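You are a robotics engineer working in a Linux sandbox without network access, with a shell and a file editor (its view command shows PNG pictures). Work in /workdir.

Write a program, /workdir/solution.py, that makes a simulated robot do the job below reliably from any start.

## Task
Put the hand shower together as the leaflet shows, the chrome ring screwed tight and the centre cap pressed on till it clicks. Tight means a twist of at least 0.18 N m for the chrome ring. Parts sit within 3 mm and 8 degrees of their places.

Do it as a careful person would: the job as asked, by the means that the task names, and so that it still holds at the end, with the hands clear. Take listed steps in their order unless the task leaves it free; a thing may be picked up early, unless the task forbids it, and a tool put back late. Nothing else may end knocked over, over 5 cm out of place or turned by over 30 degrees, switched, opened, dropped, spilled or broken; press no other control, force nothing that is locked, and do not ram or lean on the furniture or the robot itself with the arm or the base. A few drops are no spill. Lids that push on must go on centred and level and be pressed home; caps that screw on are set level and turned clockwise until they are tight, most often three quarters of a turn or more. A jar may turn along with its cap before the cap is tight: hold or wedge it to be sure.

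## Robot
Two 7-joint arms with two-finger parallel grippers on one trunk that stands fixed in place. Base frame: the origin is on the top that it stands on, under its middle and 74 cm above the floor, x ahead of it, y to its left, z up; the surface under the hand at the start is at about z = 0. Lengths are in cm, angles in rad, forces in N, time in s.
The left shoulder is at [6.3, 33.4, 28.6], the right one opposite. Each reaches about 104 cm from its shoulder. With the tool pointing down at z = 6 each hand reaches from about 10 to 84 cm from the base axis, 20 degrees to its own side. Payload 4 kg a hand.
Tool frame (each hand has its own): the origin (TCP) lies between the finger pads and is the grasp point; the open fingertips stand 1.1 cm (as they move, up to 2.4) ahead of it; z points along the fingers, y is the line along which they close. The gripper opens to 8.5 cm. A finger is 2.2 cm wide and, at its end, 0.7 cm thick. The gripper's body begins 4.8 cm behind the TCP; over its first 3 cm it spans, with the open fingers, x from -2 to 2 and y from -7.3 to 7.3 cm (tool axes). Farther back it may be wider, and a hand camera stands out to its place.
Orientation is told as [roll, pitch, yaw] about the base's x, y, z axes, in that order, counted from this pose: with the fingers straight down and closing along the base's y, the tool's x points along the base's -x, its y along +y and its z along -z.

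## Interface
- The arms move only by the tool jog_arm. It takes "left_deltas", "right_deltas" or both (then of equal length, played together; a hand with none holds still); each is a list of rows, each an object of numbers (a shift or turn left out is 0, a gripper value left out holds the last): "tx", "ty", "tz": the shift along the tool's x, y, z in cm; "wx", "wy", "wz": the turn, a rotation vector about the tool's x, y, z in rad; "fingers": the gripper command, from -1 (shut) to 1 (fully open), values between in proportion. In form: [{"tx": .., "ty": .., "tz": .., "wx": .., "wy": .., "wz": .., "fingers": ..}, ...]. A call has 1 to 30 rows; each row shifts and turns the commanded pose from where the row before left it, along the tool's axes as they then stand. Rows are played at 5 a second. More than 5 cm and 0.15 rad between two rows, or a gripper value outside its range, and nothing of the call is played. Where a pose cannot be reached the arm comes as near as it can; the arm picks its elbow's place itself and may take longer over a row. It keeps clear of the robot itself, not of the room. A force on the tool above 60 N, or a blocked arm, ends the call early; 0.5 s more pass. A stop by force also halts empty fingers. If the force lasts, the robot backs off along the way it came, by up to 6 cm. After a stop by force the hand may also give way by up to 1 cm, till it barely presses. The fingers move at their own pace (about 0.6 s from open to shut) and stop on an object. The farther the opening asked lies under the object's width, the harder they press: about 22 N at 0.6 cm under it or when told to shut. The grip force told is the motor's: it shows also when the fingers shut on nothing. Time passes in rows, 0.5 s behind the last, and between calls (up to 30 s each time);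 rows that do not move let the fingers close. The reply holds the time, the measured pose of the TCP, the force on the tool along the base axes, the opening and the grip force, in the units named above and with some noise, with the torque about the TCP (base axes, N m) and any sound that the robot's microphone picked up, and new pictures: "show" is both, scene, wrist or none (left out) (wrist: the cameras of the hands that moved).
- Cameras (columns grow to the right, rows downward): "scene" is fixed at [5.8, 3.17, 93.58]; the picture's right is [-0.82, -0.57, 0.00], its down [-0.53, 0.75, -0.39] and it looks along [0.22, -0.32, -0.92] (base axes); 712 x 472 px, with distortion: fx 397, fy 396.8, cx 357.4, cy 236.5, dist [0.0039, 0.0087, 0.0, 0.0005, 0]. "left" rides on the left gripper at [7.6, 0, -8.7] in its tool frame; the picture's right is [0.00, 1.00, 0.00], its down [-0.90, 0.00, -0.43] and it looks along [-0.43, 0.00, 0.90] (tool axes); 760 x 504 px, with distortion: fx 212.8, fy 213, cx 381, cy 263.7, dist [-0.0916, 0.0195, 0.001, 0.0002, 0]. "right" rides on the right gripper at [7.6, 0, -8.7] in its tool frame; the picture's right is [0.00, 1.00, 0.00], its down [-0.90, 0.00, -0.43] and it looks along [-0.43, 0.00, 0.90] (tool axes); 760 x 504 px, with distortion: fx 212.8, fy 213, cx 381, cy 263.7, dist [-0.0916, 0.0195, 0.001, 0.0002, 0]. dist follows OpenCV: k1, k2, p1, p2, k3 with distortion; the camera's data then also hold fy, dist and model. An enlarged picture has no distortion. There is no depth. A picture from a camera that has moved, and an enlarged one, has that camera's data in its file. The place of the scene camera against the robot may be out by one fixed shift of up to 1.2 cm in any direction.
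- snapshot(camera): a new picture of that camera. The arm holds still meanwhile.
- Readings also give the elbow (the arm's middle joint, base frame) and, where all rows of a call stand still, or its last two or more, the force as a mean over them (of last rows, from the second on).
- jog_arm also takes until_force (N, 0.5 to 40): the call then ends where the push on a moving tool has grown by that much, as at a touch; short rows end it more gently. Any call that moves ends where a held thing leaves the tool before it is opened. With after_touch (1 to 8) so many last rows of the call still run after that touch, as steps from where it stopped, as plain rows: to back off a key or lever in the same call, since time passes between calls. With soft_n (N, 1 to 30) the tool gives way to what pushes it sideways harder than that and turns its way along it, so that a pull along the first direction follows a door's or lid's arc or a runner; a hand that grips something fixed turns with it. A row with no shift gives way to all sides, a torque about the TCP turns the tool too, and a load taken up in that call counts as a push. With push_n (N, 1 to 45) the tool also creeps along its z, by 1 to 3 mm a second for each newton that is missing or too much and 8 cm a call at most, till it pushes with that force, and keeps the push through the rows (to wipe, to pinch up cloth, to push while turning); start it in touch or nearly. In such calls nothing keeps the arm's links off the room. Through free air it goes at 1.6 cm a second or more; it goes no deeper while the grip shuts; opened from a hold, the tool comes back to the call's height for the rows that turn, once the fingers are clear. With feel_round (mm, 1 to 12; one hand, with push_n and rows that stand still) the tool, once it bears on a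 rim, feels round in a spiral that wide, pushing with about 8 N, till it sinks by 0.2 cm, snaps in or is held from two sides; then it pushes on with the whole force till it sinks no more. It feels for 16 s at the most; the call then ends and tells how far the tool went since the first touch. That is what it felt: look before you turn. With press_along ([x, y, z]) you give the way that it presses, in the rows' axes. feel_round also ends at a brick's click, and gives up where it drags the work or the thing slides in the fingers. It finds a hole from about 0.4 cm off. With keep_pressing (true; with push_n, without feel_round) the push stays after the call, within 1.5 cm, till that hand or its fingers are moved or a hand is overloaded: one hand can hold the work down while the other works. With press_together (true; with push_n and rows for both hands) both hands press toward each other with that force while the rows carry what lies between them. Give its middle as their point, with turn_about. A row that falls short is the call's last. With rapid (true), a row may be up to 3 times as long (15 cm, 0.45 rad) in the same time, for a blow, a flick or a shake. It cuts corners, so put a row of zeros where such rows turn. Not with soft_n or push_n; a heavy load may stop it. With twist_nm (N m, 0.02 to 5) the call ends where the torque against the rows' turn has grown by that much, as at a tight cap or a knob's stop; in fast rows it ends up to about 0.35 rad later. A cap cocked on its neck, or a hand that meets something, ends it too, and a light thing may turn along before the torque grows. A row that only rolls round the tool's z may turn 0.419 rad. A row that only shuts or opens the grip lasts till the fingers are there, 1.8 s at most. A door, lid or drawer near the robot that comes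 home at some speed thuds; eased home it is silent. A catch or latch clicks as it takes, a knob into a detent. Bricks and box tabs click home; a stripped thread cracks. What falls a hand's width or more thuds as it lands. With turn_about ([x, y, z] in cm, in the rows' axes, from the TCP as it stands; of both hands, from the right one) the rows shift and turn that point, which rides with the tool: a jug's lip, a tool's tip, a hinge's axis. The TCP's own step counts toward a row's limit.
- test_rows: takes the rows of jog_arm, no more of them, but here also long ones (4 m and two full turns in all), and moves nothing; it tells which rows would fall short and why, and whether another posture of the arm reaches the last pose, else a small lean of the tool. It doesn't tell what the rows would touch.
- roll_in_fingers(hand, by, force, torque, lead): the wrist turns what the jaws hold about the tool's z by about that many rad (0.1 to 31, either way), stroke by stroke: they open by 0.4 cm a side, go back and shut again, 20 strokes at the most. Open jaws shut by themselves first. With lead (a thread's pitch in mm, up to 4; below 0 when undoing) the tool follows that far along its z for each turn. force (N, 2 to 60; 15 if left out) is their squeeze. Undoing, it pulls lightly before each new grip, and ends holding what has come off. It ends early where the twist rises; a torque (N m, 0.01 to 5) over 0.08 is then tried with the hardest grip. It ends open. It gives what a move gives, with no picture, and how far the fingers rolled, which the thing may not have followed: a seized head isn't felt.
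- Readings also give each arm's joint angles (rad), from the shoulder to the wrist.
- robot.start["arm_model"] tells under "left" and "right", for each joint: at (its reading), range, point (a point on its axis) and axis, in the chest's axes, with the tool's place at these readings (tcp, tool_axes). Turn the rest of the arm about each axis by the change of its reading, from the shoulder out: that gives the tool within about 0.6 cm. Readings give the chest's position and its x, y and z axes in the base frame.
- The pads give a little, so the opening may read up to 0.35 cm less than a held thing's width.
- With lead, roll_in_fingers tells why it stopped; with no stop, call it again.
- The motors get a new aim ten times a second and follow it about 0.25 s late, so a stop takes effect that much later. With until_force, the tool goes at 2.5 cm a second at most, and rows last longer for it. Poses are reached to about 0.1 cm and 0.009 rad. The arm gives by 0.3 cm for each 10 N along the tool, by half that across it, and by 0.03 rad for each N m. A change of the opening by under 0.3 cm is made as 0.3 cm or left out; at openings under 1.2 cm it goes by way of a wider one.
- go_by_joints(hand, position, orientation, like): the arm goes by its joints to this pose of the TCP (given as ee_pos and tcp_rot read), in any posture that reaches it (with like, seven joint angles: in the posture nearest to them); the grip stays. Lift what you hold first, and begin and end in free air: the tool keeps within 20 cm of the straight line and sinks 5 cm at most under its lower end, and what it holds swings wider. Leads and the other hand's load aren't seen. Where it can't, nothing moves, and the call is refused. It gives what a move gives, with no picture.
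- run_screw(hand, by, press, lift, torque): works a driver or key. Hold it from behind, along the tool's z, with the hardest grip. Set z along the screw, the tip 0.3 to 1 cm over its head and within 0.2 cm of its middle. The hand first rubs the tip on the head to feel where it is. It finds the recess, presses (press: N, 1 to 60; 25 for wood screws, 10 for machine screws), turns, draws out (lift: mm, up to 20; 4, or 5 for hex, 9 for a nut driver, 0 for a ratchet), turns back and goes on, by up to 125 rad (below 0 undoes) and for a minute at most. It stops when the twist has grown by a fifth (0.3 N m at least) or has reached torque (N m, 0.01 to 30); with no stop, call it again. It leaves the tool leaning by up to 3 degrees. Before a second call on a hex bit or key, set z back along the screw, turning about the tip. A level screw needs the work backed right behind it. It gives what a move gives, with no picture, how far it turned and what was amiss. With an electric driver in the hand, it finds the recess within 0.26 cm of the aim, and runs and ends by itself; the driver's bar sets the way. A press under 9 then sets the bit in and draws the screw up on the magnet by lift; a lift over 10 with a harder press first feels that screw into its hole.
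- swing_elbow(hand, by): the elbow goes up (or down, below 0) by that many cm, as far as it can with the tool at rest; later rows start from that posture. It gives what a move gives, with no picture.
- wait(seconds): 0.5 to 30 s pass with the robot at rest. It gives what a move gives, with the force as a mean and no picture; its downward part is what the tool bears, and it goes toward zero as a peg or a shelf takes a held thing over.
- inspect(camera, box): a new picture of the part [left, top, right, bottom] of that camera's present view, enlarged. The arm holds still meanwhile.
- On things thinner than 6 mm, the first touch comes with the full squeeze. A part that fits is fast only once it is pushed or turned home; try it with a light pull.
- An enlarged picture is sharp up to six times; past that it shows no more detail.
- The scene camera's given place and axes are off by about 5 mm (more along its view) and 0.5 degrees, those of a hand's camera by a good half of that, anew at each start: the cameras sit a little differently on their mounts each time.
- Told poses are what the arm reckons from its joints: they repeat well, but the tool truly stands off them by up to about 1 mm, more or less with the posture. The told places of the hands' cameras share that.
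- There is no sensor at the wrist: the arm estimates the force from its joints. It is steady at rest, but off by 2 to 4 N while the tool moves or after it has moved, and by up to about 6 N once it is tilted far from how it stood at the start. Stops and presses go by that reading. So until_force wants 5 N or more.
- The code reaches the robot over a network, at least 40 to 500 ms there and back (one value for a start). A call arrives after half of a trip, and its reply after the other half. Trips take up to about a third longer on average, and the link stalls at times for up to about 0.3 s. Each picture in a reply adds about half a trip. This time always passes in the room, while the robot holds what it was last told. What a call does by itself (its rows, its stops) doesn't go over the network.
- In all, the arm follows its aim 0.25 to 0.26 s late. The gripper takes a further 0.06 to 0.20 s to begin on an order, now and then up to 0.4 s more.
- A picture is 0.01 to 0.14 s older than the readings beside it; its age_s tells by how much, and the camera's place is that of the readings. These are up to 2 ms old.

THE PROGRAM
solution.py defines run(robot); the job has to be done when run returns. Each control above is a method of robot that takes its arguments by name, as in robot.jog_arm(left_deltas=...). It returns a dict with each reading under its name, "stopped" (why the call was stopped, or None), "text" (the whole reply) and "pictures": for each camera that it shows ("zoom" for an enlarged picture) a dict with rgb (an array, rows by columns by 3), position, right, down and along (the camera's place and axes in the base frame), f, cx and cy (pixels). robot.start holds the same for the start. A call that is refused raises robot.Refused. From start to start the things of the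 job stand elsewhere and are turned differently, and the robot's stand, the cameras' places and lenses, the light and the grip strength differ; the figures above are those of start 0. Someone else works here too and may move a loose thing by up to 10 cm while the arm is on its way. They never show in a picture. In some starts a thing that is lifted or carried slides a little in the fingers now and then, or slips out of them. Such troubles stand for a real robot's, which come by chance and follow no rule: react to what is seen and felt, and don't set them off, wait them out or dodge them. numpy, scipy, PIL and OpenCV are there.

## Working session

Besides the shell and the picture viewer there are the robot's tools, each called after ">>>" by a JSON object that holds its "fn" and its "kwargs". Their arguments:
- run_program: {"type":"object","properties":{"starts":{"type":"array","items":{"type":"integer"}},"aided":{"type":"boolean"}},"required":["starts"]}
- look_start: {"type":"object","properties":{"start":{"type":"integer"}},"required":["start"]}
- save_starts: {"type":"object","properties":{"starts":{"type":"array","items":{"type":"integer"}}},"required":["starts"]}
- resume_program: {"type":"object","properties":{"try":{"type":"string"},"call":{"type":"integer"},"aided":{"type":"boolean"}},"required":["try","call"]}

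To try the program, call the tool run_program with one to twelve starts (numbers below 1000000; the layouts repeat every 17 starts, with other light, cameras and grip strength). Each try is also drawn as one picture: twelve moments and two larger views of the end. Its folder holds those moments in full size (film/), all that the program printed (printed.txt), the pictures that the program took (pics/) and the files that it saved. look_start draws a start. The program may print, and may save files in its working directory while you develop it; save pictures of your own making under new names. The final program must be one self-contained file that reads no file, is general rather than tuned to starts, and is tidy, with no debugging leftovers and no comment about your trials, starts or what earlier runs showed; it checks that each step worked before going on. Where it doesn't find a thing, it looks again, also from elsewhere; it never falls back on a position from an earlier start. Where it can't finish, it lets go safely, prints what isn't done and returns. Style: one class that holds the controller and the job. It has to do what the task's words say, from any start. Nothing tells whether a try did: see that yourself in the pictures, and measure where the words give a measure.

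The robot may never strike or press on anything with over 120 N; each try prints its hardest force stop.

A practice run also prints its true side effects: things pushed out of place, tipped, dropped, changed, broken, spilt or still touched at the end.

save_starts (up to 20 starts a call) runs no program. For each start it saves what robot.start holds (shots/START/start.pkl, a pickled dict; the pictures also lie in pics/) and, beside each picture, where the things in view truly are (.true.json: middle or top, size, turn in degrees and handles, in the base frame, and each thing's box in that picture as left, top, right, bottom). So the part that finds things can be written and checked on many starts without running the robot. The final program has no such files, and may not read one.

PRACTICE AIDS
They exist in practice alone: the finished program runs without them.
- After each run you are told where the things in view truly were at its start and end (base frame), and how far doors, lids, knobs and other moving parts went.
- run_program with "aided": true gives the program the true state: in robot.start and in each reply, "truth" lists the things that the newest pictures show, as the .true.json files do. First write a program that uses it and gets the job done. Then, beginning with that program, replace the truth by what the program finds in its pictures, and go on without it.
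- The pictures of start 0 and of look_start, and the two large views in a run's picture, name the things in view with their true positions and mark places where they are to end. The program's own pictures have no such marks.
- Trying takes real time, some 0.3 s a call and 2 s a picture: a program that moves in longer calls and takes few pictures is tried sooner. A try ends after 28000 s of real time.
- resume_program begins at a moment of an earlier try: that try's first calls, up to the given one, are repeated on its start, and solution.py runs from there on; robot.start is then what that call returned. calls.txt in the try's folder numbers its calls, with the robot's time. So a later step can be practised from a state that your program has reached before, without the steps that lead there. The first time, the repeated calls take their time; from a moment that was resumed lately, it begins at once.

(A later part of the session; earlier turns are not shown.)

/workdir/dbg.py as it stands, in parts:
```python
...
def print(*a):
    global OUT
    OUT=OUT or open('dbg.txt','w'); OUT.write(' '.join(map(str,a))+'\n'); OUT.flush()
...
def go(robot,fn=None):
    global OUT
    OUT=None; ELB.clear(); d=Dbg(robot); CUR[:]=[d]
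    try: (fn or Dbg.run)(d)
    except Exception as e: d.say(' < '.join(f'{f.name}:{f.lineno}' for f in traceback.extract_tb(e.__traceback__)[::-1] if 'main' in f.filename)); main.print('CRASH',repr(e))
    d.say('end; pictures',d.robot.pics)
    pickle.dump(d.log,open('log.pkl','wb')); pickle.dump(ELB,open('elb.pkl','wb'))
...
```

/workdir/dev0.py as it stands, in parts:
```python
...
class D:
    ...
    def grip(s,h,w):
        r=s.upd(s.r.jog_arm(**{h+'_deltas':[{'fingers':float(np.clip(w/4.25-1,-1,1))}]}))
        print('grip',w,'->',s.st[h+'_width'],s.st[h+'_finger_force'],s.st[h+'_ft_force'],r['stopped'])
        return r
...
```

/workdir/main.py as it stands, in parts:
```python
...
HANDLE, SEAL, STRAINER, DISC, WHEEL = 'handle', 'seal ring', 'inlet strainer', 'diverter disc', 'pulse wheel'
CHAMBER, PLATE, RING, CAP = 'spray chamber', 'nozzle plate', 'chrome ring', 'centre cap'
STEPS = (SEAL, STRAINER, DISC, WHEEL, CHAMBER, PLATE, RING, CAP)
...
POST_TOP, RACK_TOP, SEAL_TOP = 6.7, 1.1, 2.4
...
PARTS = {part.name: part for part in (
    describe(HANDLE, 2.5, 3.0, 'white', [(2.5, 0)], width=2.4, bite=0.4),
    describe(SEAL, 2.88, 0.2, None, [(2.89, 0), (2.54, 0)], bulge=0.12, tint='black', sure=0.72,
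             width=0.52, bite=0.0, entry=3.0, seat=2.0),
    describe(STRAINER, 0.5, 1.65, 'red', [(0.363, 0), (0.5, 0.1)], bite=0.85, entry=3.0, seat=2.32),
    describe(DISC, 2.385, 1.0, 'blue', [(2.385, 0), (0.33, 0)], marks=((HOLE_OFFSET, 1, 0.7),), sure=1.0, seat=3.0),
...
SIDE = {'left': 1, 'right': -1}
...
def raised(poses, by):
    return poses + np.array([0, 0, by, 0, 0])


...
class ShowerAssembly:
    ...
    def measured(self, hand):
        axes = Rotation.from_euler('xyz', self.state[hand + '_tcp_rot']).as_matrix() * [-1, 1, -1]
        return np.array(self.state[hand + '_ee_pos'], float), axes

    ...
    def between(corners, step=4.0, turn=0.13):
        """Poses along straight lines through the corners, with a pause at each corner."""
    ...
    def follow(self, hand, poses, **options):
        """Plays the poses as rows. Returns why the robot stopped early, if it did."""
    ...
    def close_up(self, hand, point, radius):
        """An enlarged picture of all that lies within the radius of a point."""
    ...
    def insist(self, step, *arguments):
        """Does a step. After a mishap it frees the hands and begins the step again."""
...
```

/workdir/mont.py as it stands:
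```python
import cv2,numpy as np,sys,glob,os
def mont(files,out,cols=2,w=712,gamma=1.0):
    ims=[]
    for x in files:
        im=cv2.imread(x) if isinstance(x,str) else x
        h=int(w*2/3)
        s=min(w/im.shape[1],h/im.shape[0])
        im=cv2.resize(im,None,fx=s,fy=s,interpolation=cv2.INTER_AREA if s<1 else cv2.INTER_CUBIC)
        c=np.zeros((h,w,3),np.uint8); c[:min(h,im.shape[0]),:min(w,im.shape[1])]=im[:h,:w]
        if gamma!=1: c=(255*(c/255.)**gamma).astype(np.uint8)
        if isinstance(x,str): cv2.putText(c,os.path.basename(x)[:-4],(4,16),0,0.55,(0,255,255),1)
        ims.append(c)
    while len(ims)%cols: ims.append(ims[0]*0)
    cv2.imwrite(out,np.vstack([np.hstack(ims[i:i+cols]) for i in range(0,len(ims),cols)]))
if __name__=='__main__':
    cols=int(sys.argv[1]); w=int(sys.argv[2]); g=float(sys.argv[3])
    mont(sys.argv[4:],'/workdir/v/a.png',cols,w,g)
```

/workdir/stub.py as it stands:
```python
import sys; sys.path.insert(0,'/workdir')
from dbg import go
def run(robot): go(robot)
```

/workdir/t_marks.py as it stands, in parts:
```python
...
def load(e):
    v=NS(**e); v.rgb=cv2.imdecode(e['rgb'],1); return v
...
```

```bash
cd /workdir && grep -l "above its seat" runs/*/printed.txt runs/*/dbg.txt 2>/dev/null | tr '\n' ' '; echo; cat > rep_aim.py <<'EOF'
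import glob,re,sys,collections,numpy as np
np.set_printoptions(precision=2,suppress=True,linewidth=200)
R=collections.defaultdict(list)
vec=lambda s: np.array(re.search(r'\[([^\]]*)\]',s).group(1).split(),float)
for d in sorted(glob.glob('/workdir/runs/0*_start*')):
    if not int(sys.argv[1])<=int(d.split('/')[-1][:3])<=int(sys.argv[2]): continue
    try: L=open(d+'/dbg.txt').read().split('\n')
    except OSError: continue
    cur=None; state=0
    for l in L:
        if '=== fit' in l: cur=l.split('=== fit ')[1].strip()
        if ' took ' in l: g=vec(l.split(' took ')[1])
        if 'locate_head handle' in l and 'err' in l: he=vec(l.split('err')[1])
        if 'measure_load' in l and 'err' in l: le=vec(l.split('err')[1]); lp=vec(l.split('] [')[1].join('[]')) 
        if 'load change' in l:
            lc=vec(l.split('load change')[1]); h=lp[3]+g[3]+lc[3]; e=(le-he)[:2]
            R[cur].append([e@[np.cos(h),np.sin(h)],e@[np.sin(h),-np.cos(h)],le[2],lc[0],lc[1],np.nan,0]); state=1
        elif state==1 and 'lower to' in l:
            a,b=map(float,re.findall(r'(?:to|got) (-?[\d.]+)',l)); R[cur][-1][5]=b-a-0.4; state=2
        elif state>=2 and 'press 8' in l: R[cur][-1][6]+=1
        elif 'seat ' in l or 'PRINT' in l: state=0
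for k,v in R.items():
    if k in('seal ring',): continue
    v=np.array(v); print(k,len(v),'aim err x,y, depth err, load change x,y: mean',v[:,:5].mean(0),'sd',v[:,:5].std(0),'corr x~dz %.2f x~lc %.2f'%(np.corrcoef(v[:,0],v[:,2])[0,1],np.corrcoef(v[:,0],v[:,3])[0,1]))
    if k in('diverter disc','nozzle plate'):
        o=np.argsort(np.hypot(v[:,0],v[:,1])); print('  ',' '.join('%.2f:%.1f/%d'%(np.hypot(*r[:2]),r[5],r[6]) for r in v[o]))
EOF
python3 rep_aim.py 42 53
```

```text
runs/030_start10/printed.txt runs/036_start47/printed.txt runs/036_start56/printed.txt runs/036_start57/printed.txt runs/039_start57/printed.txt runs/043_start104/printed.txt runs/043_start106/printed.txt runs/043_start111/printed.txt runs/049_start4/printed.txt runs/052_start142/printed.txt runs/054_start145/printed.txt runs/054_start150/printed.txt runs/030_start10/dbg.txt runs/039_start57/dbg.txt 
inlet strainer 50 aim err x,y, depth err, load change x,y: mean [-0.02 -0.   -0.01 -0.    0.01] sd [0.04 0.06 0.04 0.07 0.05] corr x~dz 0.30 x~lc 0.28
diverter disc 43 aim err x,y, depth err, load change x,y: mean [ 0.   -0.   -0.03  0.01  0.01] sd [0.05 0.05 0.03 0.1  0.04] corr x~dz 0.27 x~lc 0.09
   0.01:3.6/2 0.02:3.7/2 0.02:3.6/2 0.03:3.7/2 0.03:-0.0/0 0.03:3.6/2 0.03:0.0/0 0.03:3.6/2 0.03:3.6/2 0.04:-0.0/0 0.04:0.0/0 0.04:0.0/0 0.04:3.7/2 0.04:-0.0/0 0.04:3.7/2 0.04:3.7/2 0.05:0.0/0 0.05:3.6/2 0.05:-0.1/0 0.05:0.9/3 0.05:0.0/0 0.05:-0.1/0 0.05:3.6/2 0.06:3.6/2 0.06:3.7/2 0.06:3.5/2 0.07:3.6/2 0.07:3.6/2 0.07:3.5/2 0.08:3.6/2 0.08:3.6/2 0.08:0.0/0 0.08:0.0/0 0.08:3.7/2 0.09:0.1/0 0.09:3.6/2 0.09:-0.0/0 0.10:0.0/0 0.11:-0.0/0 0.12:3.6/2 0.12:3.6/2 0.12:3.6/2 0.15:3.6/2
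pulse wheel 42 aim err x,y, depth err, load change x,y: mean [-0.03  0.   -0.04 -0.02  0.01] sd [0.07 0.06 0.07 0.09 0.05] corr x~dz 0.33 x~lc 0.26
spray chamber 43 aim err x,y, depth err, load change x,y: mean [-0.05 -0.01 -0.04 -0.04  0.01] sd [0.07 0.06 0.04 0.09 0.04] corr x~dz 0.31 x~lc 0.33
nozzle plate 47 aim err x,y, depth err, load change x,y: mean [-0.06  0.01 -0.08 -0.04  0.01] sd [0.07 0.05 0.04 0.07 0.04] corr x~dz -0.04 x~lc 0.14
   0.01:1.2/1 0.01:1.2/1 0.02:1.2/2 0.03:1.2/1 0.03:1.3/2 0.04:1.2/1 0.04:1.3/2 0.04:1.3/2 0.04:-0.0/0 0.04:1.3/2 0.04:1.3/2 0.05:1.3/2 0.05:1.2/1 0.06:1.4/3 0.06:1.2/1 0.06:1.2/1 0.06:1.2/1 0.06:-0.0/0 0.06:1.3/2 0.08:1.4/2 0.09:1.2/2 0.09:1.3/2 0.09:-0.0/0 0.09:1.3/2 0.09:1.3/2 0.09:1.1/2 0.09:1.4/3 0.10:0.0/0 0.10:1.3/3 0.10:1.3/2 0.11:1.4/2 0.11:0.0/0 0.12:1.3/2 0.12:1.2/2 0.13:1.3/2 0.13:1.3/2 0.13:1.1/1 0.14:1.3/2 0.14:1.3/2 0.15:1.2/1 0.15:1.3/1 0.16:1.3/2 0.17:1.2/2 0.17:1.4/2 0.17:1.2/2 0.19:1.3/2 0.19:1.3/2
chrome ring 38 aim err x,y, depth err, load change x,y: mean [-0.05  0.02 -0.04 -0.05  0.  ] sd [0.08 0.07 0.04 0.08 0.04] corr x~dz 0.20 x~lc 0.41
centre cap 37 aim err x,y, depth err, load change x,y: mean [-0.02  0.03  0.   -0.01  0.01] sd [0.07 0.07 0.04 0.07 0.05] corr x~dz 0.28 x~lc 0.24
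```

```bash
cd /workdir && cat > exp_peek.py <<'EOF'
def run(robot):
    s=robot.start
    print([l for l in s['text'].split('\n') if l.startswith(('left_ee','left_ft','left_mean','left_wrist','the left','stopped'))])
    T={}
    for c in ('scene','left','right'):
        r=robot.snapshot(camera=c)
        for t in r.get('truth') or []: T[t['name']]=t
    for k in ('diverter disc','spray chamber','nozzle plate'):
        if k in T: print(k,T[k]['centre'],'tilt',T[k]['tilt'],T[k]['foot_top_z'],T[k]['yaw'])
    robot.inspect(camera='left',box=[315,215,445,340])
EOF
cp exp_peek.py solution.py
```

```text
(no output)
```

>>> {"fn": "resume_program", "kwargs": {"try": "054_start145", "call": 345, "aided": true}}

```text
start 145: the program ran to its end; ended at 603 s after 4 calls; force stops 0; side effects: shower face is still touched; picture: runs/057_start145/film.png
truly, at the start (base frame, cm): shower handle middle [24.7, -8.4, 3.4], turned -34.0 degrees; seal ring middle [14.1, 22.6, 1.3], turned -45.0 degrees; inlet strainer middle [36.1, -16.9, 0.8], turned 101.0 degrees; diverter disc middle [30.9, 11.7, 0.5], turned 79.0 degrees; pulse wheel middle [11.9, 13.3, 0.5], turned 86.0 degrees; spray chamber middle [44.5, -4.1, 0.7], turned -74.0 degrees; nozzle plate middle [20.1, 17.2, 1.4], turned -36.0 degrees; chrome ring middle [35.5, 1.0, 1.8], turned -46.0 degrees; centre cap middle [43.6, -21.8, 0.6], turned 145.0 degrees; leaflet middle [49.7, 20.1, 13.3], turned -50.0 degrees
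truly, at the end (base frame, cm): shower handle middle [25.4, -8.2, 3.4], turned -31.0 degrees; seal ring middle [18.5, -4.1, 2.2], turned 42.0 degrees; diverter disc middle [18.5, -4.1, 3.5], turned -34.0 degrees; spray chamber middle [18.5, -4.0, 4.7], turned -34.0 degrees; nozzle plate middle [18.8, -4.2, 7.0], turned -34.0 degrees; chrome ring middle [35.5, 1.0, 1.8], turned -46.0 degrees; centre cap middle [43.6, -21.8, 0.6], turned 145.0 degrees; leaflet middle [49.7, 20.1, 13.3], turned -50.0 degrees
['left_ee_pos: [18.81, -4.12, 8.89]', 'left_ft_force: [1.4, -1.4, 0.6]', 'left_wrist_torque: [0.29, 0.35, 0.27]', "stopped in row 5 (left hand): the force on the tool changed by as much as was asked; the commanded pose now lies on the row's line, as far along as the tool got"]
diverter disc [18.5, -4.1, 3.5] tilt 0 [3.0, 4.0] -34.0
spray chamber [18.5, -4.0, 4.7] tilt 0 [4.0, 5.3] -34.0
nozzle plate [18.8, -4.2, 7.0] tilt 1 [6.7, 7.2] -34.0
```

>>> {"fn": "resume_program", "kwargs": {"try": "054_start145", "call": 347, "aided": true}}

```text
start 145: the program ran to its end; ended at 622 s after 4 calls; force stops 0; side effects: shower face is still touched; picture: runs/058_start145/film.png
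truly, at the start (base frame, cm): shower handle middle [24.7, -8.4, 3.4], turned -34.0 degrees; seal ring middle [14.1, 22.6, 1.3], turned -45.0 degrees; inlet strainer middle [36.1, -16.9, 0.8], turned 101.0 degrees; diverter disc middle [30.9, 11.7, 0.5], turned 79.0 degrees; pulse wheel middle [11.9, 13.3, 0.5], turned 86.0 degrees; spray chamber middle [44.5, -4.1, 0.7], turned -74.0 degrees; nozzle plate middle [20.1, 17.2, 1.4], turned -36.0 degrees; chrome ring middle [35.5, 1.0, 1.8], turned -46.0 degrees; centre cap middle [43.6, -21.8, 0.6], turned 145.0 degrees; leaflet middle [49.7, 20.1, 13.3], turned -50.0 degrees
truly, at the end (base frame, cm): shower handle middle [25.5, -8.1, 3.4], turned -30.0 degrees; seal ring middle [18.6, -4.1, 2.2], turned 43.0 degrees; diverter disc middle [18.6, -4.1, 3.5], turned -33.0 degrees; spray chamber middle [18.6, -4.0, 4.6], turned -34.0 degrees; nozzle plate middle [19.0, -4.0, 6.7], turned -38.0 degrees; chrome ring middle [35.5, 1.0, 1.8], turned -46.0 degrees; centre cap middle [43.6, -21.8, 0.6], turned 145.0 degrees; leaflet middle [49.7, 20.1, 13.3], turned -50.0 degrees
['left_ee_pos: [18.99, -3.96, 8.51]', 'left_ft_force: [0.5, 1.5, 10.1]', 'left_mean force: [1.44, -0.73, 8.81]', 'left_wrist_torque: [-0.16, 0.44, 0.15]', 'the left tool went since the first touch: [0.16, 0.2, -0.37]']
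diverter disc [18.6, -4.1, 3.5] tilt 0 [3.0, 4.0] -33.0
spray chamber [18.6, -4.0, 4.6] tilt 0 [4.0, 5.3] -34.0
nozzle plate [19.0, -4.0, 6.7] tilt 31 [4.8, 8.6] -38.0
```

```bash
cd /workdir && cp main.py solution.py; python3 mont.py 2 700 0.8 $(ls runs/057*/pics/*zoom.png | tail -1) $(ls runs/058*/pics/*zoom.png | tail -1)
```

```text
(no output)
```

View /workdir/v/a.png

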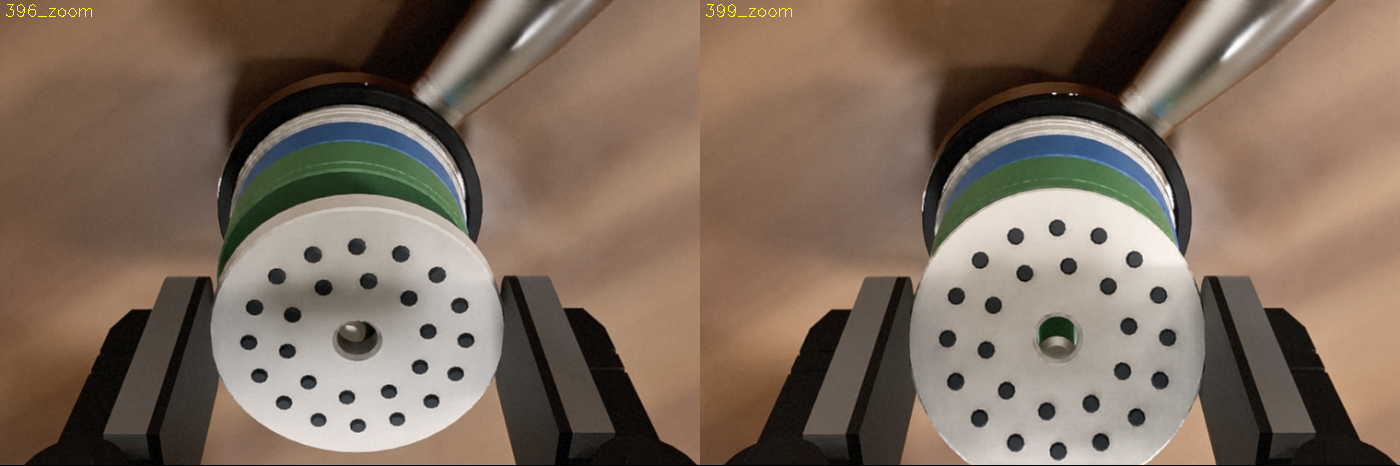

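```bash
cd /workdir && cmp main.py solution.py && cp stub.py solution.py
```

```text
(no output)
```

>>> {"fn": "run_program", "kwargs": {"starts": [145,150], "aided": true}}

```text
start 145: the program ran to its end; ended at 688 s after 403 calls; force stops 0; side effects: none; picture: runs/059_start145/film.png
truly, at the start (base frame, cm): shower handle middle [24.7, -8.4, 3.4], turned -34.0 degrees; seal ring middle [14.1, 22.6, 1.3], turned -45.0 degrees; inlet strainer middle [36.1, -16.9, 0.8], turned 101.0 degrees; diverter disc middle [30.9, 11.7, 0.5], turned 79.0 degrees; pulse wheel middle [11.9, 13.3, 0.5], turned 86.0 degrees; spray chamber middle [44.5, -4.1, 0.7], turned -74.0 degrees; nozzle plate middle [20.1, 17.2, 1.4], turned -36.0 degrees; chrome ring middle [35.5, 1.0, 1.8], turned -46.0 degrees; centre cap middle [43.6, -21.8, 0.6], turned 145.0 degrees; leaflet middle [49.7, 20.1, 13.3], turned -50.0 degrees
truly, at the end (base frame, cm): shower handle middle [25.2, -8.6, 3.4], turned -35.0 degrees; seal ring middle [18.7, -3.9, 2.2], turned 39.0 degrees; inlet strainer middle [17.5, -3.2, 3.1], turned 111.0 degrees; diverter disc middle [18.7, -4.0, 3.5], turned -36.0 degrees; pulse wheel middle [18.7, -4.0, 4.5], turned 42.0 degrees; spray chamber middle [18.7, -4.0, 4.7], turned -38.0 degrees; nozzle plate middle [18.7, -4.0, 5.5], turned -37.0 degrees; chrome ring middle [18.6, -4.0, 4.2], turned -66.0 degrees; centre cap middle [18.6, -4.0, 6.5], turned 141.0 degrees; leaflet middle [49.7, 20.1, 13.3], turned -50.0 degrees

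start 150: the program ran to its end; ended at 891 s after 498 calls; force stops 0; side effects: none; picture: runs/059_start150/film.png
truly, at the start (base frame, cm): shower handle middle [36.7, -12.5, 3.4], turned -53.0 degrees; seal ring middle [21.1, 14.7, 1.3], turned -45.0 degrees; inlet strainer middle [33.3, -20.4, 0.8], turned -1.0 degrees; diverter disc middle [32.0, 6.3, 0.5], turned -85.0 degrees; pulse wheel middle [18.1, -18.6, 0.5], turned 174.0 degrees; spray chamber middle [52.9, -13.2, 0.7], turned -137.0 degrees; nozzle plate middle [26.9, 10.2, 1.4], turned -42.0 degrees; chrome ring middle [41.1, 2.0, 1.8], turned 20.0 degrees; centre cap middle [51.9, -27.2, 0.6], turned 164.0 degrees; leaflet middle [52.1, 17.0, 13.3], turned -51.0 degrees
truly, at the end (base frame, cm): shower handle middle [36.9, -12.3, 3.4], turned -49.0 degrees; seal ring middle [31.6, -6.2, 2.2], turned 81.0 degrees; inlet strainer middle [30.7, -5.1, 3.1], turned 74.0 degrees; diverter disc middle [31.6, -6.2, 3.5], turned -51.0 degrees; pulse wheel middle [31.6, -6.2, 4.5], turned 162.0 degrees; spray chamber middle [31.6, -6.2, 4.7], turned 125.0 degrees; nozzle plate middle [31.6, -6.2, 5.5], turned -55.0 degrees; chrome ring middle [31.6, -6.2, 4.2], turned 20.0 degrees; centre cap middle [31.6, -6.2, 6.5], turned 177.0 degrees; leaflet middle [52.1, 17.0, 13.3], turned -51.0 degrees
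```

```bash
cd /workdir && cp main.py solution.py; for s in 145 150; do d=$(ls -d runs/*_start$s | tail -1); echo $d; grep -E "calibrated|=== fit|locate_head handle|measure_load|load change|TOUCH|press 8|PRINT| take " $d/dbg.txt | sed -n '1,2p;/fit diverter/,/fit chrome/p' | sed -E 's/ +/ /g' | cut -c1-150; done
```

```text
runs/059_start145
[60 t91] calibrated left [-0.07 -0.12 0.09] [-1.56 2.08 2.08]
[93 t152] calibrated right [ 0.01 -0.26 0.42] [-2.88 -3.32 2.01]
[150 t244] === fit diverter disc
[150 t244] take right diverter disc [0. 0. 1.26 3.67 0. ]
[170 t275] locate_head handle [0.99, 0.99] [18.12 -3.98 3. 2.55] moved 0.05 err [-0.01 -0.09 0. 0.25] tilt 0
[172 t278] measure_load diverter disc [] [18.15 -4.13 8.28 -3.74] moved 0.06 err [-0.05 -0.03 -0.02 0.8 ] tilt 0
[172 t278] load change [-0. -0.01 0.04 -0. 0. ]
[175 t282] lower to 4.98 got 9.05 [0.8, -1.5, 1.0] TOUCH
[176 t285] press 8 [18.07 -4.02 8.66 -0.08 0. ] [0.4, -1.4, 0.2] [0.12, 0.17, 0.08] 4.81
[177 t305] press 8 [18.14 -3.9 5.09 -0.08 0. ] [2.5, -0.2, 6.6] [0.28, 0.12, -0.06] 4.76
[184 t313] === fit pulse wheel
[184 t313] take right pulse wheel [0. 0. 1.61 1.18 0. ]
[196 t330] locate_head handle [0.86, 0.99] [18.18 -3.96 4. 2.54] moved 0.01 err [-0.01 -0.19 1. 1.6 ] tilt 0
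[198 t333] measure_load pulse wheel [0.79] [18.14 -4.07 8.15 -0.72] moved 0.05 err [-0.06 -0.17 -0.05 -1. ] tilt 0
[198 t333] load change [-0.04 -0.01 0.05 0.02 0. ]
[201 t338] lower to 6.15 got 9.08 [0.2, -1.6, 0.3] TOUCH
[202 t341] press 8 [18.16 -3.93 9.03 0.5 0. ] [-2.0, -1.4, 7.2] [0.2, 0.15, -0.21] 2.83
[203 t345] press 8 [18.09 -3.97 6.45 0.5 0. ] [0.1, -1.9, 0.6] [0.16, 0.13, 0.14] 2.83
[210 t352] === fit spray chamber
[210 t352] take right spray chamber [0. 0. 0.96 1.57 0. ]
[223 t374] locate_head handle [0.99, 1.0] [18.25 -3.97 4. 2.45] moved 0.03 err [-0.04 -0.1 1. -3.84] tilt 0
[225 t376] measure_load spray chamber [0.86] [18.22 -4.16 8.59 -0.7 ] moved 0.12 err [-0.08 -0.16 -0.01 -0. ] tilt 0
[225 t376] load change [-0.13 -0.01 0.04 0. 0. ]
[227 t382] lower to 5.89 got 7.83 [-0.7, -1.6, 0.8] TOUCH
[228 t384] press 8 [18.28 -3.9 7.79 0.88 0. ] [-1.5, -3.0, 7.8] [0.13, 0.13, 0.06] 4.65
[229 t388] press 8 [18.34 -3.96 6.23 0.88 0. ] [-0.9, -0.4, 0.9] [-0.02, -0.04, 0.0] 4.65
[236 t396] === fit nozzle plate
[236 t396] take right nozzle plate [0. 0. 1.75 1.05 0. ]
[250 t416] locate_head handle [0.96, 1.0] [18.4 -3.98 5.3 2.45] moved 0.03 err [ 0.01 -0.11 2.3 -3.84] tilt 0
[252 t418] measure_load nozzle plate [0.89] [18.41 -4.1 7.8 -0.7 ] moved 0.09 err [-0.09 -0.1 -0.1 -0. ] tilt 0
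[252 t418] load change [-0.11 -0.01 0.02 0.01 0. ]
[258 t426] lower to 7.14 got 8.91 [-0.6, 0.3, 2.1] TOUCH
[259 t429] press 8 [18.57 -3.95 8.9 0.36 0. ] [-1.1, -0.8, 7.3] [0.05, -0.03, 0.08] 4.65
[260 t434] press 8 [18.28 -4.02 7.43 0.36 0. ] [-1.3, -1.2, 2.3] [0.14, 0.02, 0.02] 4.65
[267 t442] === fit chrome ring
runs/059_start150
[46 t71] calibrated left [-0.17 0.17 0.32] [ 1.96 -3.03 -0.06]
PRINT Mishap: the pictures of the right camera do not agree. calibrate:981 < insist:1493
[248 t450] === fit diverter disc
[248 t450] take left diverter disc [0. 0. 1.26 3.14 0. ]
[260 t468] locate_head handle [0.98, 0.99] [31.56 -6.08 3. 2.22] moved 0.15 err [ 0.02 -0.02 0. -0.98] tilt 0
[262 t471] measure_load diverter disc [] [31.47 -6.16 8.26 -3.98] moved 0.07 err [ 0.07 -0.06 -0.04 -0.04] tilt 2
[262 t471] load change [-0.03 -0.09 0.02 -0.06 0. ]
[267 t479] lower to 4.92 got 9.02 [0.0, 1.0, -1.0] TOUCH
[268 t482] press 8 [31.51 -6.18 8.43 -0.95 0. ] [-0.2, 1.6, 0.2] [-0.12, -0.07, 0.1] 4.79
[269 t487] press 8 [31.39 -6.04 5.29 -0.95 0. ] [-0.2, 1.3, 0.3] [-0.07, -0.01, 0.15] 4.79
[276 t494] === fit pulse wheel
[276 t494] take left pulse wheel [0. 0. 1.61 5.11 0. ]
[290 t516] locate_head handle [0.73, 1.0] [31.35 -6.06 4. 2.25] moved 0.01 err [ 0.12 -0.02 1. -0.2 ] tilt 0
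[292 t519] measure_load pulse wheel [0.59] [31.36 -6.06 8.21 -6.41] moved 0.08 err [ 0.06 0.04 0.01 -0.3 ] tilt 0
[292 t519] load change [-0.12 -0.09 0.04 0. 0. ]
[298 t528] lower to 6.17 got 9.16 [-0.3, 0.5, 0.1] TOUCH
[299 t530] press 8 [31.36 -6.25 9.08 -1.3 0. ] [-1.7, 2.9, 9.0] [0.12, -0.01, 0.08] 2.84
[300 t535] press 8 [31.34 -6.15 6.46 -1.3 0. ] [-1.1, 0.2, -0.5] [0.12, -0.14, 0.08] 2.84
[307 t543] === fit spray chamber
[307 t543] take left spray chamber [0. 0. 0.96 5.76 0. ]
[322 t568] locate_head handle [0.98, 1.0] [31.33 -6.16 4. 2.23] moved 0.05 err [ 0.09 -0.02 1. -1. ] tilt 0
[324 t570] measure_load spray chamber [0.8] [31.24 -6.17 8.54 -7.19] moved 0.12 err [ 0.04 -0.07 -0.06 1. ] tilt 0
[324 t570] load change [-0. -0.09 0.04 -0.01 0. ]
[329 t580] lower to 5.91 got 7.85 [-0.7, 0.7, -0.5] TOUCH
[330 t582] press 8 [31.26 -6.2 6.27 -1.44 0. ] [-0.6, 1.9, 6.3] [0.02, 0.21, 0.07] 4.65
[337 t591] === fit nozzle plate
[337 t591] take right nozzle plate [0. 0. 1.75 1.83 0. ]
[354 t623] locate_head handle [0.95, 0.99] [31.25 -6.28 5.3 2.23] moved 0.02 err [ 0.02 -0.04 2.3 -1. ] tilt 0
[356 t626] measure_load nozzle plate [0.9] [31.35 -6.27 7.8 -0.91] moved 0.04 err [ 0.05 -0.07 -0.1 1. ] tilt 1
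[356 t626] load change [ 0.01 -0.04 0.01 -0.01 0. ]
[362 t636] lower to 7.13 got 7.52 [-0.5, -0.8, -0.4] TOUCH
[369 t644] === fit chrome ring
```

```bash
cd /workdir && cat > t_obl.py <<'EOF'
import pickle,cv2,numpy as np,sys
from mont import mont
ims=[]
for d in sys.argv[1:]:
    L=pickle.load(open(f'runs/{d}/log.pkl','rb')); seen=set()
    for v in L:
        for c in v['calls']:
            if c[0]=='measure_load' and c[1].name in('diverter disc','pulse wheel','spray chamber','nozzle plate') and c[1].name not in seen:
                seen.add(c[1].name); ims.append(cv2.imdecode(v['rgb'],1)[...,::-1].copy())
mont(ims,'v/a.png',4,420,0.8)
EOF
python3 t_obl.py 059_start145 059_start150 053_start142; sed -n '/def rim_points/,/def edge_field/p' main.py >/dev/null
```

```text
(no output)
```

View /workdir/v/a.png

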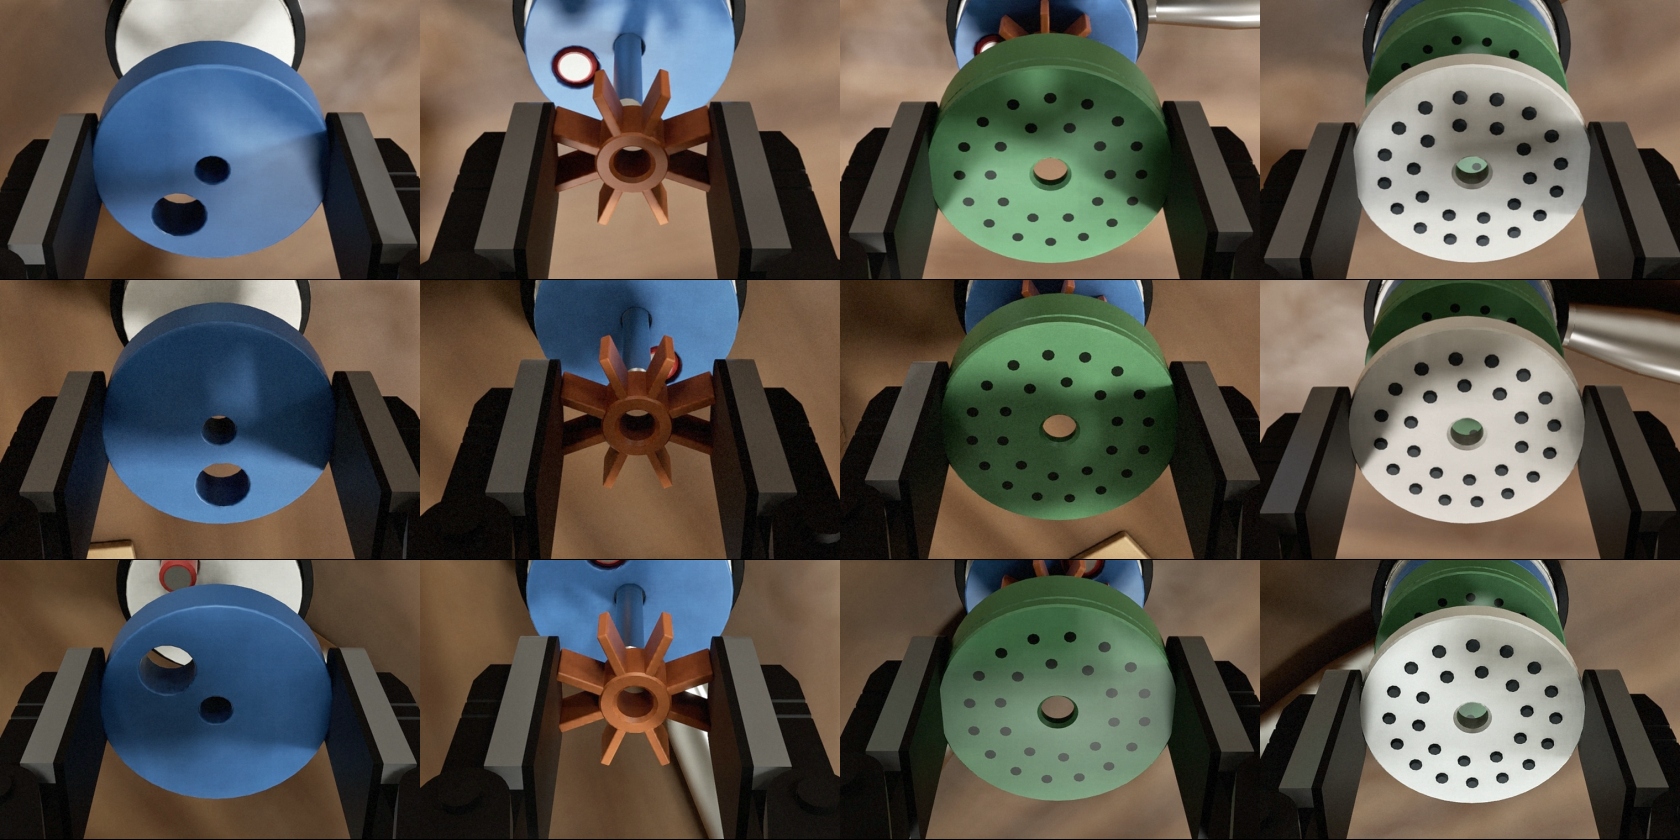

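```bash
cd /workdir && cat > exp_touch.py <<'EOF'
import sys; sys.path.insert(0,'/workdir')
import dbg,pickle,cv2
from main import *
FOUR=(DISC,WHEEL,CHAMBER,PLATE); REC=[]
class X(dbg.Dbg):
    def snap(s,hand,kind,dz):
        post=np.array([*s.place[HANDLE][:2],POST_TOP,0]); v=s.close_up(hand,post,4.5)
        REC.append(dict(vars(v),rgb=cv2.imencode('.png',v.rgb)[1],kind=kind,name=s.held[hand].name,dz=dz,post=post,tcp=s.measured(hand)[0],aim=s.aim[hand].copy(),grip=s.held[hand].grip.copy(),T=dict(s.robot.T),turn=s.place[HANDLE][3]))
    def lower(s,hand,to,*a):
        z=super().lower(hand,to,*a); L=s.held[hand]
        if sys._getframe(1).f_code.co_name=='put_on' and L.name in FOUR:
            p=PARTS[L.name]; s.z_top=to+0.4+POST_TOP-p.seat
            if z>s.z_top-0.35: s.snap(hand,'touch',z-s.z_top)
        return z
    def release(s,hand):
        L=s.held[hand]
        if sys._getframe(1).f_code.co_name=='put_on' and L.name in FOUR:
            p=PARTS[L.name]; z0=s.measured(hand)[0][2]; low=s.aim[hand].copy()
            s.snap(hand,'seat',z0-s.z_top)
            s.follow(hand,s.between([low,raised(low,POST_TOP-p.seat-0.35)],0.3))
            s.snap(hand,'threaded',s.measured(hand)[0][2]-s.z_top); REC[-1]['rise']=s.measured(hand)[0][2]-z0
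            s.follow(hand,s.between([s.aim[hand],low],0.2))
        super().release(hand)
def job(s):
    s.insist(s.survey)
    for hand in SIDE: s.insist(s.calibrate,hand)
    for name in STEPS[:6]: s.insist(s.fit,name); s.done.append(name)
def run(robot):
    REC.clear(); dbg.Dbg,keep=X,dbg.Dbg
    try: dbg.go(robot,job)
    finally: dbg.Dbg=keep
    pickle.dump(REC,open('touch.pkl','wb'))
EOF
cp exp_touch.py solution.py
```

```text
(no output)
```

>>> {"fn": "run_program", "kwargs": {"starts": [142,146,147,149,153,154], "aided": true}}

```text
start 142: the program ran to its end; ended at 950 s after 463 calls; force stops 0; side effects: none; picture: runs/060_start142/film.png
truly, at the start (base frame, cm): shower handle middle [57.6, -1.2, 3.4], turned -168.0 degrees; seal ring middle [19.4, 10.3, 1.3], turned -2.0 degrees; inlet strainer middle [54.2, -19.3, 0.8], turned 145.0 degrees; diverter disc middle [27.8, -7.9, 0.5], turned 174.0 degrees; pulse wheel middle [43.0, -3.2, 0.5], turned 83.0 degrees; spray chamber middle [68.0, 11.4, 0.7], turned -106.0 degrees; nozzle plate middle [27.0, 11.0, 1.4], turned 0.0 degrees; chrome ring middle [83.4, 2.1, 1.8], turned -40.0 degrees; centre cap middle [38.9, -0.2, 0.6], turned 13.0 degrees; leaflet middle [54.8, 28.6, 13.3], turned -3.0 degrees
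truly, at the end (base frame, cm): shower handle middle [57.4, 0.3, 3.4], turned 177.0 degrees; seal ring middle [65.5, -0.2, 2.2], turned -18.0 degrees; inlet strainer middle [66.8, -0.3, 3.1], turned 120.0 degrees; diverter disc middle [65.5, -0.2, 3.5], turned 174.0 degrees; pulse wheel middle [65.4, -0.2, 4.5], turned 47.0 degrees; spray chamber middle [65.4, -0.2, 4.7], turned 1.0 degrees; nozzle plate middle [65.5, -0.2, 5.6], turned 1.0 degrees; chrome ring middle [83.4, 2.1, 1.8], turned -40.0 degrees; centre cap middle [38.9, -0.2, 0.6], turned 13.0 degrees; leaflet middle [54.8, 28.6, 13.3], turned -3.0 degrees

start 146: the program ran to its end; ended at 454 s after 296 calls; force stops 0; side effects: none; picture: runs/060_start146/film.png
truly, at the start (base frame, cm): shower handle middle [27.8, -27.2, 3.4], turned 158.0 degrees; seal ring middle [17.7, 19.0, 1.3], turned -47.0 degrees; inlet strainer middle [8.4, 3.0, 0.8], turned 144.0 degrees; diverter disc middle [19.6, 2.7, 0.5], turned 115.0 degrees; pulse wheel middle [44.1, -2.0, 0.5], turned -90.0 degrees; spray chamber middle [31.8, -6.7, 0.7], turned 10.0 degrees; nozzle plate middle [23.3, 13.4, 1.4], turned -45.0 degrees; chrome ring middle [55.8, -16.7, 1.8], turned 27.0 degrees; centre cap middle [50.7, -31.1, 0.6], turned 29.0 degrees; leaflet middle [56.0, 15.5, 13.3], turned -47.0 degrees
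truly, at the end (base frame, cm): shower handle middle [27.9, -27.0, 3.4], turned 158.0 degrees; seal ring middle [35.3, -30.0, 2.2], turned 34.0 degrees; diverter disc middle [35.3, -30.0, 3.5], turned 158.0 degrees; pulse wheel middle [35.3, -30.0, 4.5], turned -108.0 degrees; spray chamber middle [35.3, -30.0, 4.7], turned -21.0 degrees; nozzle plate middle [35.3, -30.0, 5.6], turned -21.0 degrees; chrome ring middle [55.8, -16.7, 1.8], turned 27.0 degrees; centre cap middle [50.7, -31.1, 0.6], turned 29.0 degrees

start 147: the program ran to its end; ended at 457 s after 318 calls; force stops 0; side effects: none; picture: runs/060_start147/film.png
truly, at the start (base frame, cm): shower handle middle [31.2, -25.2, 3.4], turned 6.0 degrees; seal ring middle [36.7, 10.5, 1.3], turned -92.0 degrees; inlet strainer middle [18.4, -5.3, 0.8], turned 170.0 degrees; diverter disc middle [19.7, 13.9, 0.5], turned 23.0 degrees; pulse wheel middle [12.1, -7.0, 0.5], turned -104.0 degrees; spray chamber middle [14.9, -15.2, 0.7], turned -154.0 degrees; nozzle plate middle [36.0, 3.0, 1.4], turned -90.0 degrees; chrome ring middle [30.3, -49.7, 1.8], turned -150.0 degrees; centre cap middle [23.5, -32.9, 0.6], turned -22.0 degrees; leaflet middle [56.1, -15.8, 13.3], turned -88.0 degrees
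truly, at the end (base frame, cm): shower handle middle [32.1, -21.8, 3.4], turned -89.0 degrees; seal ring middle [32.1, -13.7, 2.2], turned -107.0 degrees; inlet strainer middle [32.0, -12.4, 3.1], turned 101.0 degrees; diverter disc middle [32.0, -13.7, 3.5], turned -89.0 degrees; pulse wheel middle [32.0, -13.8, 4.5], turned -88.0 degrees; spray chamber middle [32.0, -13.7, 4.7], turned -89.0 degrees; nozzle plate middle [32.0, -13.7, 5.6], turned -89.0 degrees; chrome ring middle [30.3, -49.7, 1.8], turned -150.0 degrees; centre cap middle [23.5, -32.9, 0.6], turned -22.0 degrees; leaflet middle [56.1, -15.8, 13.3], turned -88.0 degrees

start 149: the program ran to its end; ended at 479 s after 342 calls; force stops 0; side effects: none; picture: runs/060_start149/film.png
truly, at the start (base frame, cm): shower handle middle [32.7, 10.8, 3.4], turned -117.0 degrees; seal ring middle [79.7, -10.9, 1.3], turned 180.0 degrees; inlet strainer middle [57.5, -0.5, 0.8], turned 127.0 degrees; diverter disc middle [72.4, 9.5, 0.5], turned -131.0 degrees; pulse wheel middle [81.6, -0.3, 0.5], turned -172.0 degrees; spray chamber middle [56.5, -11.4, 0.7], turned -104.0 degrees; nozzle plate middle [73.0, -11.0, 1.4], turned 180.0 degrees; chrome ring middle [48.8, 5.2, 1.8], turned 110.0 degrees; centre cap middle [21.0, -2.1, 0.6], turned 99.0 degrees; leaflet middle [66.8, -31.0, 13.3], turned -165.0 degrees
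truly, at the end (base frame, cm): shower handle middle [33.0, 11.0, 3.4], turned -117.0 degrees; seal ring middle [36.6, 18.2, 2.2], turned -98.0 degrees; inlet strainer middle [37.3, 19.4, 3.1], turned 161.0 degrees; diverter disc middle [36.6, 18.2, 3.5], turned -118.0 degrees; pulse wheel middle [36.6, 18.2, 4.5], turned -160.0 degrees; spray chamber middle [36.6, 18.2, 4.7], turned -116.0 degrees; nozzle plate middle [36.7, 18.2, 5.6], turned -116.0 degrees; chrome ring middle [48.8, 5.2, 1.8], turned 110.0 degrees; centre cap middle [21.0, -2.1, 0.6], turned 99.0 degrees

start 153: the program ran to its end; ended at 471 s after 303 calls; force stops 0; side effects: none; picture: runs/060_start153/film.png
truly, at the start (base frame, cm): shower handle middle [20.5, -18.8, 3.4], turned 132.0 degrees; seal ring middle [36.0, 6.0, 1.3], turned -90.0 degrees; inlet strainer middle [44.1, -16.5, 0.8], turned -159.0 degrees; diverter disc middle [21.2, 8.5, 0.5], turned -74.0 degrees; pulse wheel middle [27.8, 5.0, 0.5], turned -76.0 degrees; spray chamber middle [37.0, -26.3, 0.7], turned -40.0 degrees; nozzle plate middle [36.3, -1.9, 1.4], turned -87.0 degrees; chrome ring middle [35.7, -36.3, 1.8], turned -53.0 degrees; centre cap middle [30.8, -53.4, 0.6], turned 124.0 degrees; leaflet middle [58.8, -31.5, 13.3], turned -88.0 degrees
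truly, at the end (base frame, cm): shower handle middle [25.2, -11.7, 3.4], turned 147.0 degrees; seal ring middle [32.0, -16.0, 2.2], turned -93.0 degrees; inlet strainer middle [33.1, -16.7, 3.1], turned 169.0 degrees; diverter disc middle [32.0, -16.0, 3.5], turned 149.0 degrees; pulse wheel middle [32.0, -16.0, 4.5], turned -79.0 degrees; spray chamber middle [32.0, -16.0, 4.7], turned -33.0 degrees; nozzle plate middle [32.0, -16.0, 5.6], turned -33.0 degrees; chrome ring middle [35.7, -36.3, 1.8], turned -53.0 degrees; centre cap middle [30.8, -53.4, 0.6], turned 124.0 degrees; leaflet middle [58.8, -31.5, 13.3], turned -88.0 degrees

start 154: the program ran to its end; ended at 578 s after 397 calls; force stops 0; side effects: none; picture: runs/060_start154/film.png
truly, at the start (base frame, cm): shower handle middle [44.1, -10.8, 3.4], turned -165.0 degrees; seal ring middle [46.0, 16.0, 1.3], turned -90.0 degrees; inlet strainer middle [55.3, 9.0, 0.8], turned -61.0 degrees; diverter disc middle [26.3, 23.2, 0.5], turned -17.0 degrees; pulse wheel middle [37.8, -1.3, 0.5], turned 162.0 degrees; spray chamber middle [27.7, -25.8, 0.7], turned 46.0 degrees; nozzle plate middle [45.5, 8.4, 1.4], turned -90.0 degrees; chrome ring middle [44.0, -34.0, 1.8], turned -101.0 degrees; centre cap middle [22.1, -7.9, 0.6], turned -167.0 degrees; leaflet middle [67.7, -13.7, 13.3], turned -90.0 degrees
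truly, at the end (base frame, cm): shower handle middle [44.4, -10.9, 3.4], turned -162.0 degrees; seal ring middle [52.1, -8.4, 2.2], turned -68.0 degrees; diverter disc middle [52.1, -8.5, 3.5], turned -162.0 degrees; pulse wheel middle [52.1, -8.5, 4.5], turned 154.0 degrees; spray chamber middle [52.1, -8.5, 4.7], turned 18.0 degrees; nozzle plate middle [52.1, -8.5, 5.6], turned -162.0 degrees; chrome ring middle [44.0, -34.0, 1.8], turned -101.0 degrees; centre cap middle [22.1, -7.9, 0.6], turned -167.0 degrees; leaflet middle [67.7, -13.7, 13.3], turned -90.0 degrees
```

```bash
cd /workdir && cp main.py solution.py; cat > t_touch0.py <<'EOF'
import pickle,cv2,glob,numpy as np
from mont import mont
ims=[]
for d in sorted(glob.glob('runs/060_*')):
    R=pickle.load(open(d+'/touch.pkl','rb'))
    print(d,[(r['name'].split()[1],r['kind'][:2],round(r['dz'],2)) for r in R if r['kind']!='seat'])
    if len(ims)<6:
        for r in R:
            if r['kind']=='touch' and len(ims)<6: ims.append(cv2.imdecode(r['rgb'],1)[...,::-1].copy())
mont(ims,'v/a.png',3,620,0.8)
EOF
python3 t_touch0.py
```

```text
runs/060_start142 [('disc', 'to', np.float64(-0.05)), ('disc', 'to', np.float64(-0.04)), ('disc', 'to', np.float64(0.0)), ('disc', 'to', np.float64(-0.07)), ('disc', 'th', np.float64(-1.16)), ('wheel', 'to', np.float64(-0.18)), ('wheel', 'th', np.float64(-0.47)), ('chamber', 'th', np.float64(-0.32)), ('plate', 'to', np.float64(-0.03)), ('plate', 'th', np.float64(-0.34))]
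runs/060_start146 [('disc', 'to', np.float64(-0.11)), ('disc', 'th', np.float64(-0.8)), ('wheel', 'to', np.float64(-0.28)), ('wheel', 'th', np.float64(-0.71)), ('chamber', 'th', np.float64(-0.48)), ('plate', 'to', np.float64(-0.11)), ('plate', 'th', np.float64(-0.42))]
runs/060_start147 [('disc', 'th', np.float64(-0.34)), ('wheel', 'to', np.float64(-0.11)), ('wheel', 'th', np.float64(-0.39)), ('chamber', 'th', np.float64(-0.38)), ('plate', 'to', np.float64(-0.07)), ('plate', 'th', np.float64(-0.34))]
runs/060_start149 [('disc', 'to', np.float64(-0.03)), ('disc', 'th', np.float64(-0.44)), ('wheel', 'to', np.float64(-0.14)), ('wheel', 'th', np.float64(-0.43)), ('chamber', 'th', np.float64(-0.37)), ('plate', 'to', np.float64(-0.18)), ('plate', 'th', np.float64(-0.5))]
runs/060_start153 [('disc', 'to', np.float64(-0.16)), ('disc', 'th', np.float64(-0.84)), ('wheel', 'to', np.float64(-0.17)), ('wheel', 'th', np.float64(-0.72)), ('chamber', 'th', np.float64(-0.41)), ('plate', 'th', np.float64(-0.4))]
runs/060_start154 [('disc', 'to', np.float64(-0.09)), ('disc', 'th', np.float64(-1.03)), ('wheel', 'to', np.float64(-0.15)), ('wheel', 'th', np.float64(-0.45)), ('chamber', 'th', np.float64(-0.43)), ('plate', 'to', np.float64(-0.06)), ('plate', 'th', np.float64(-0.47))]
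```

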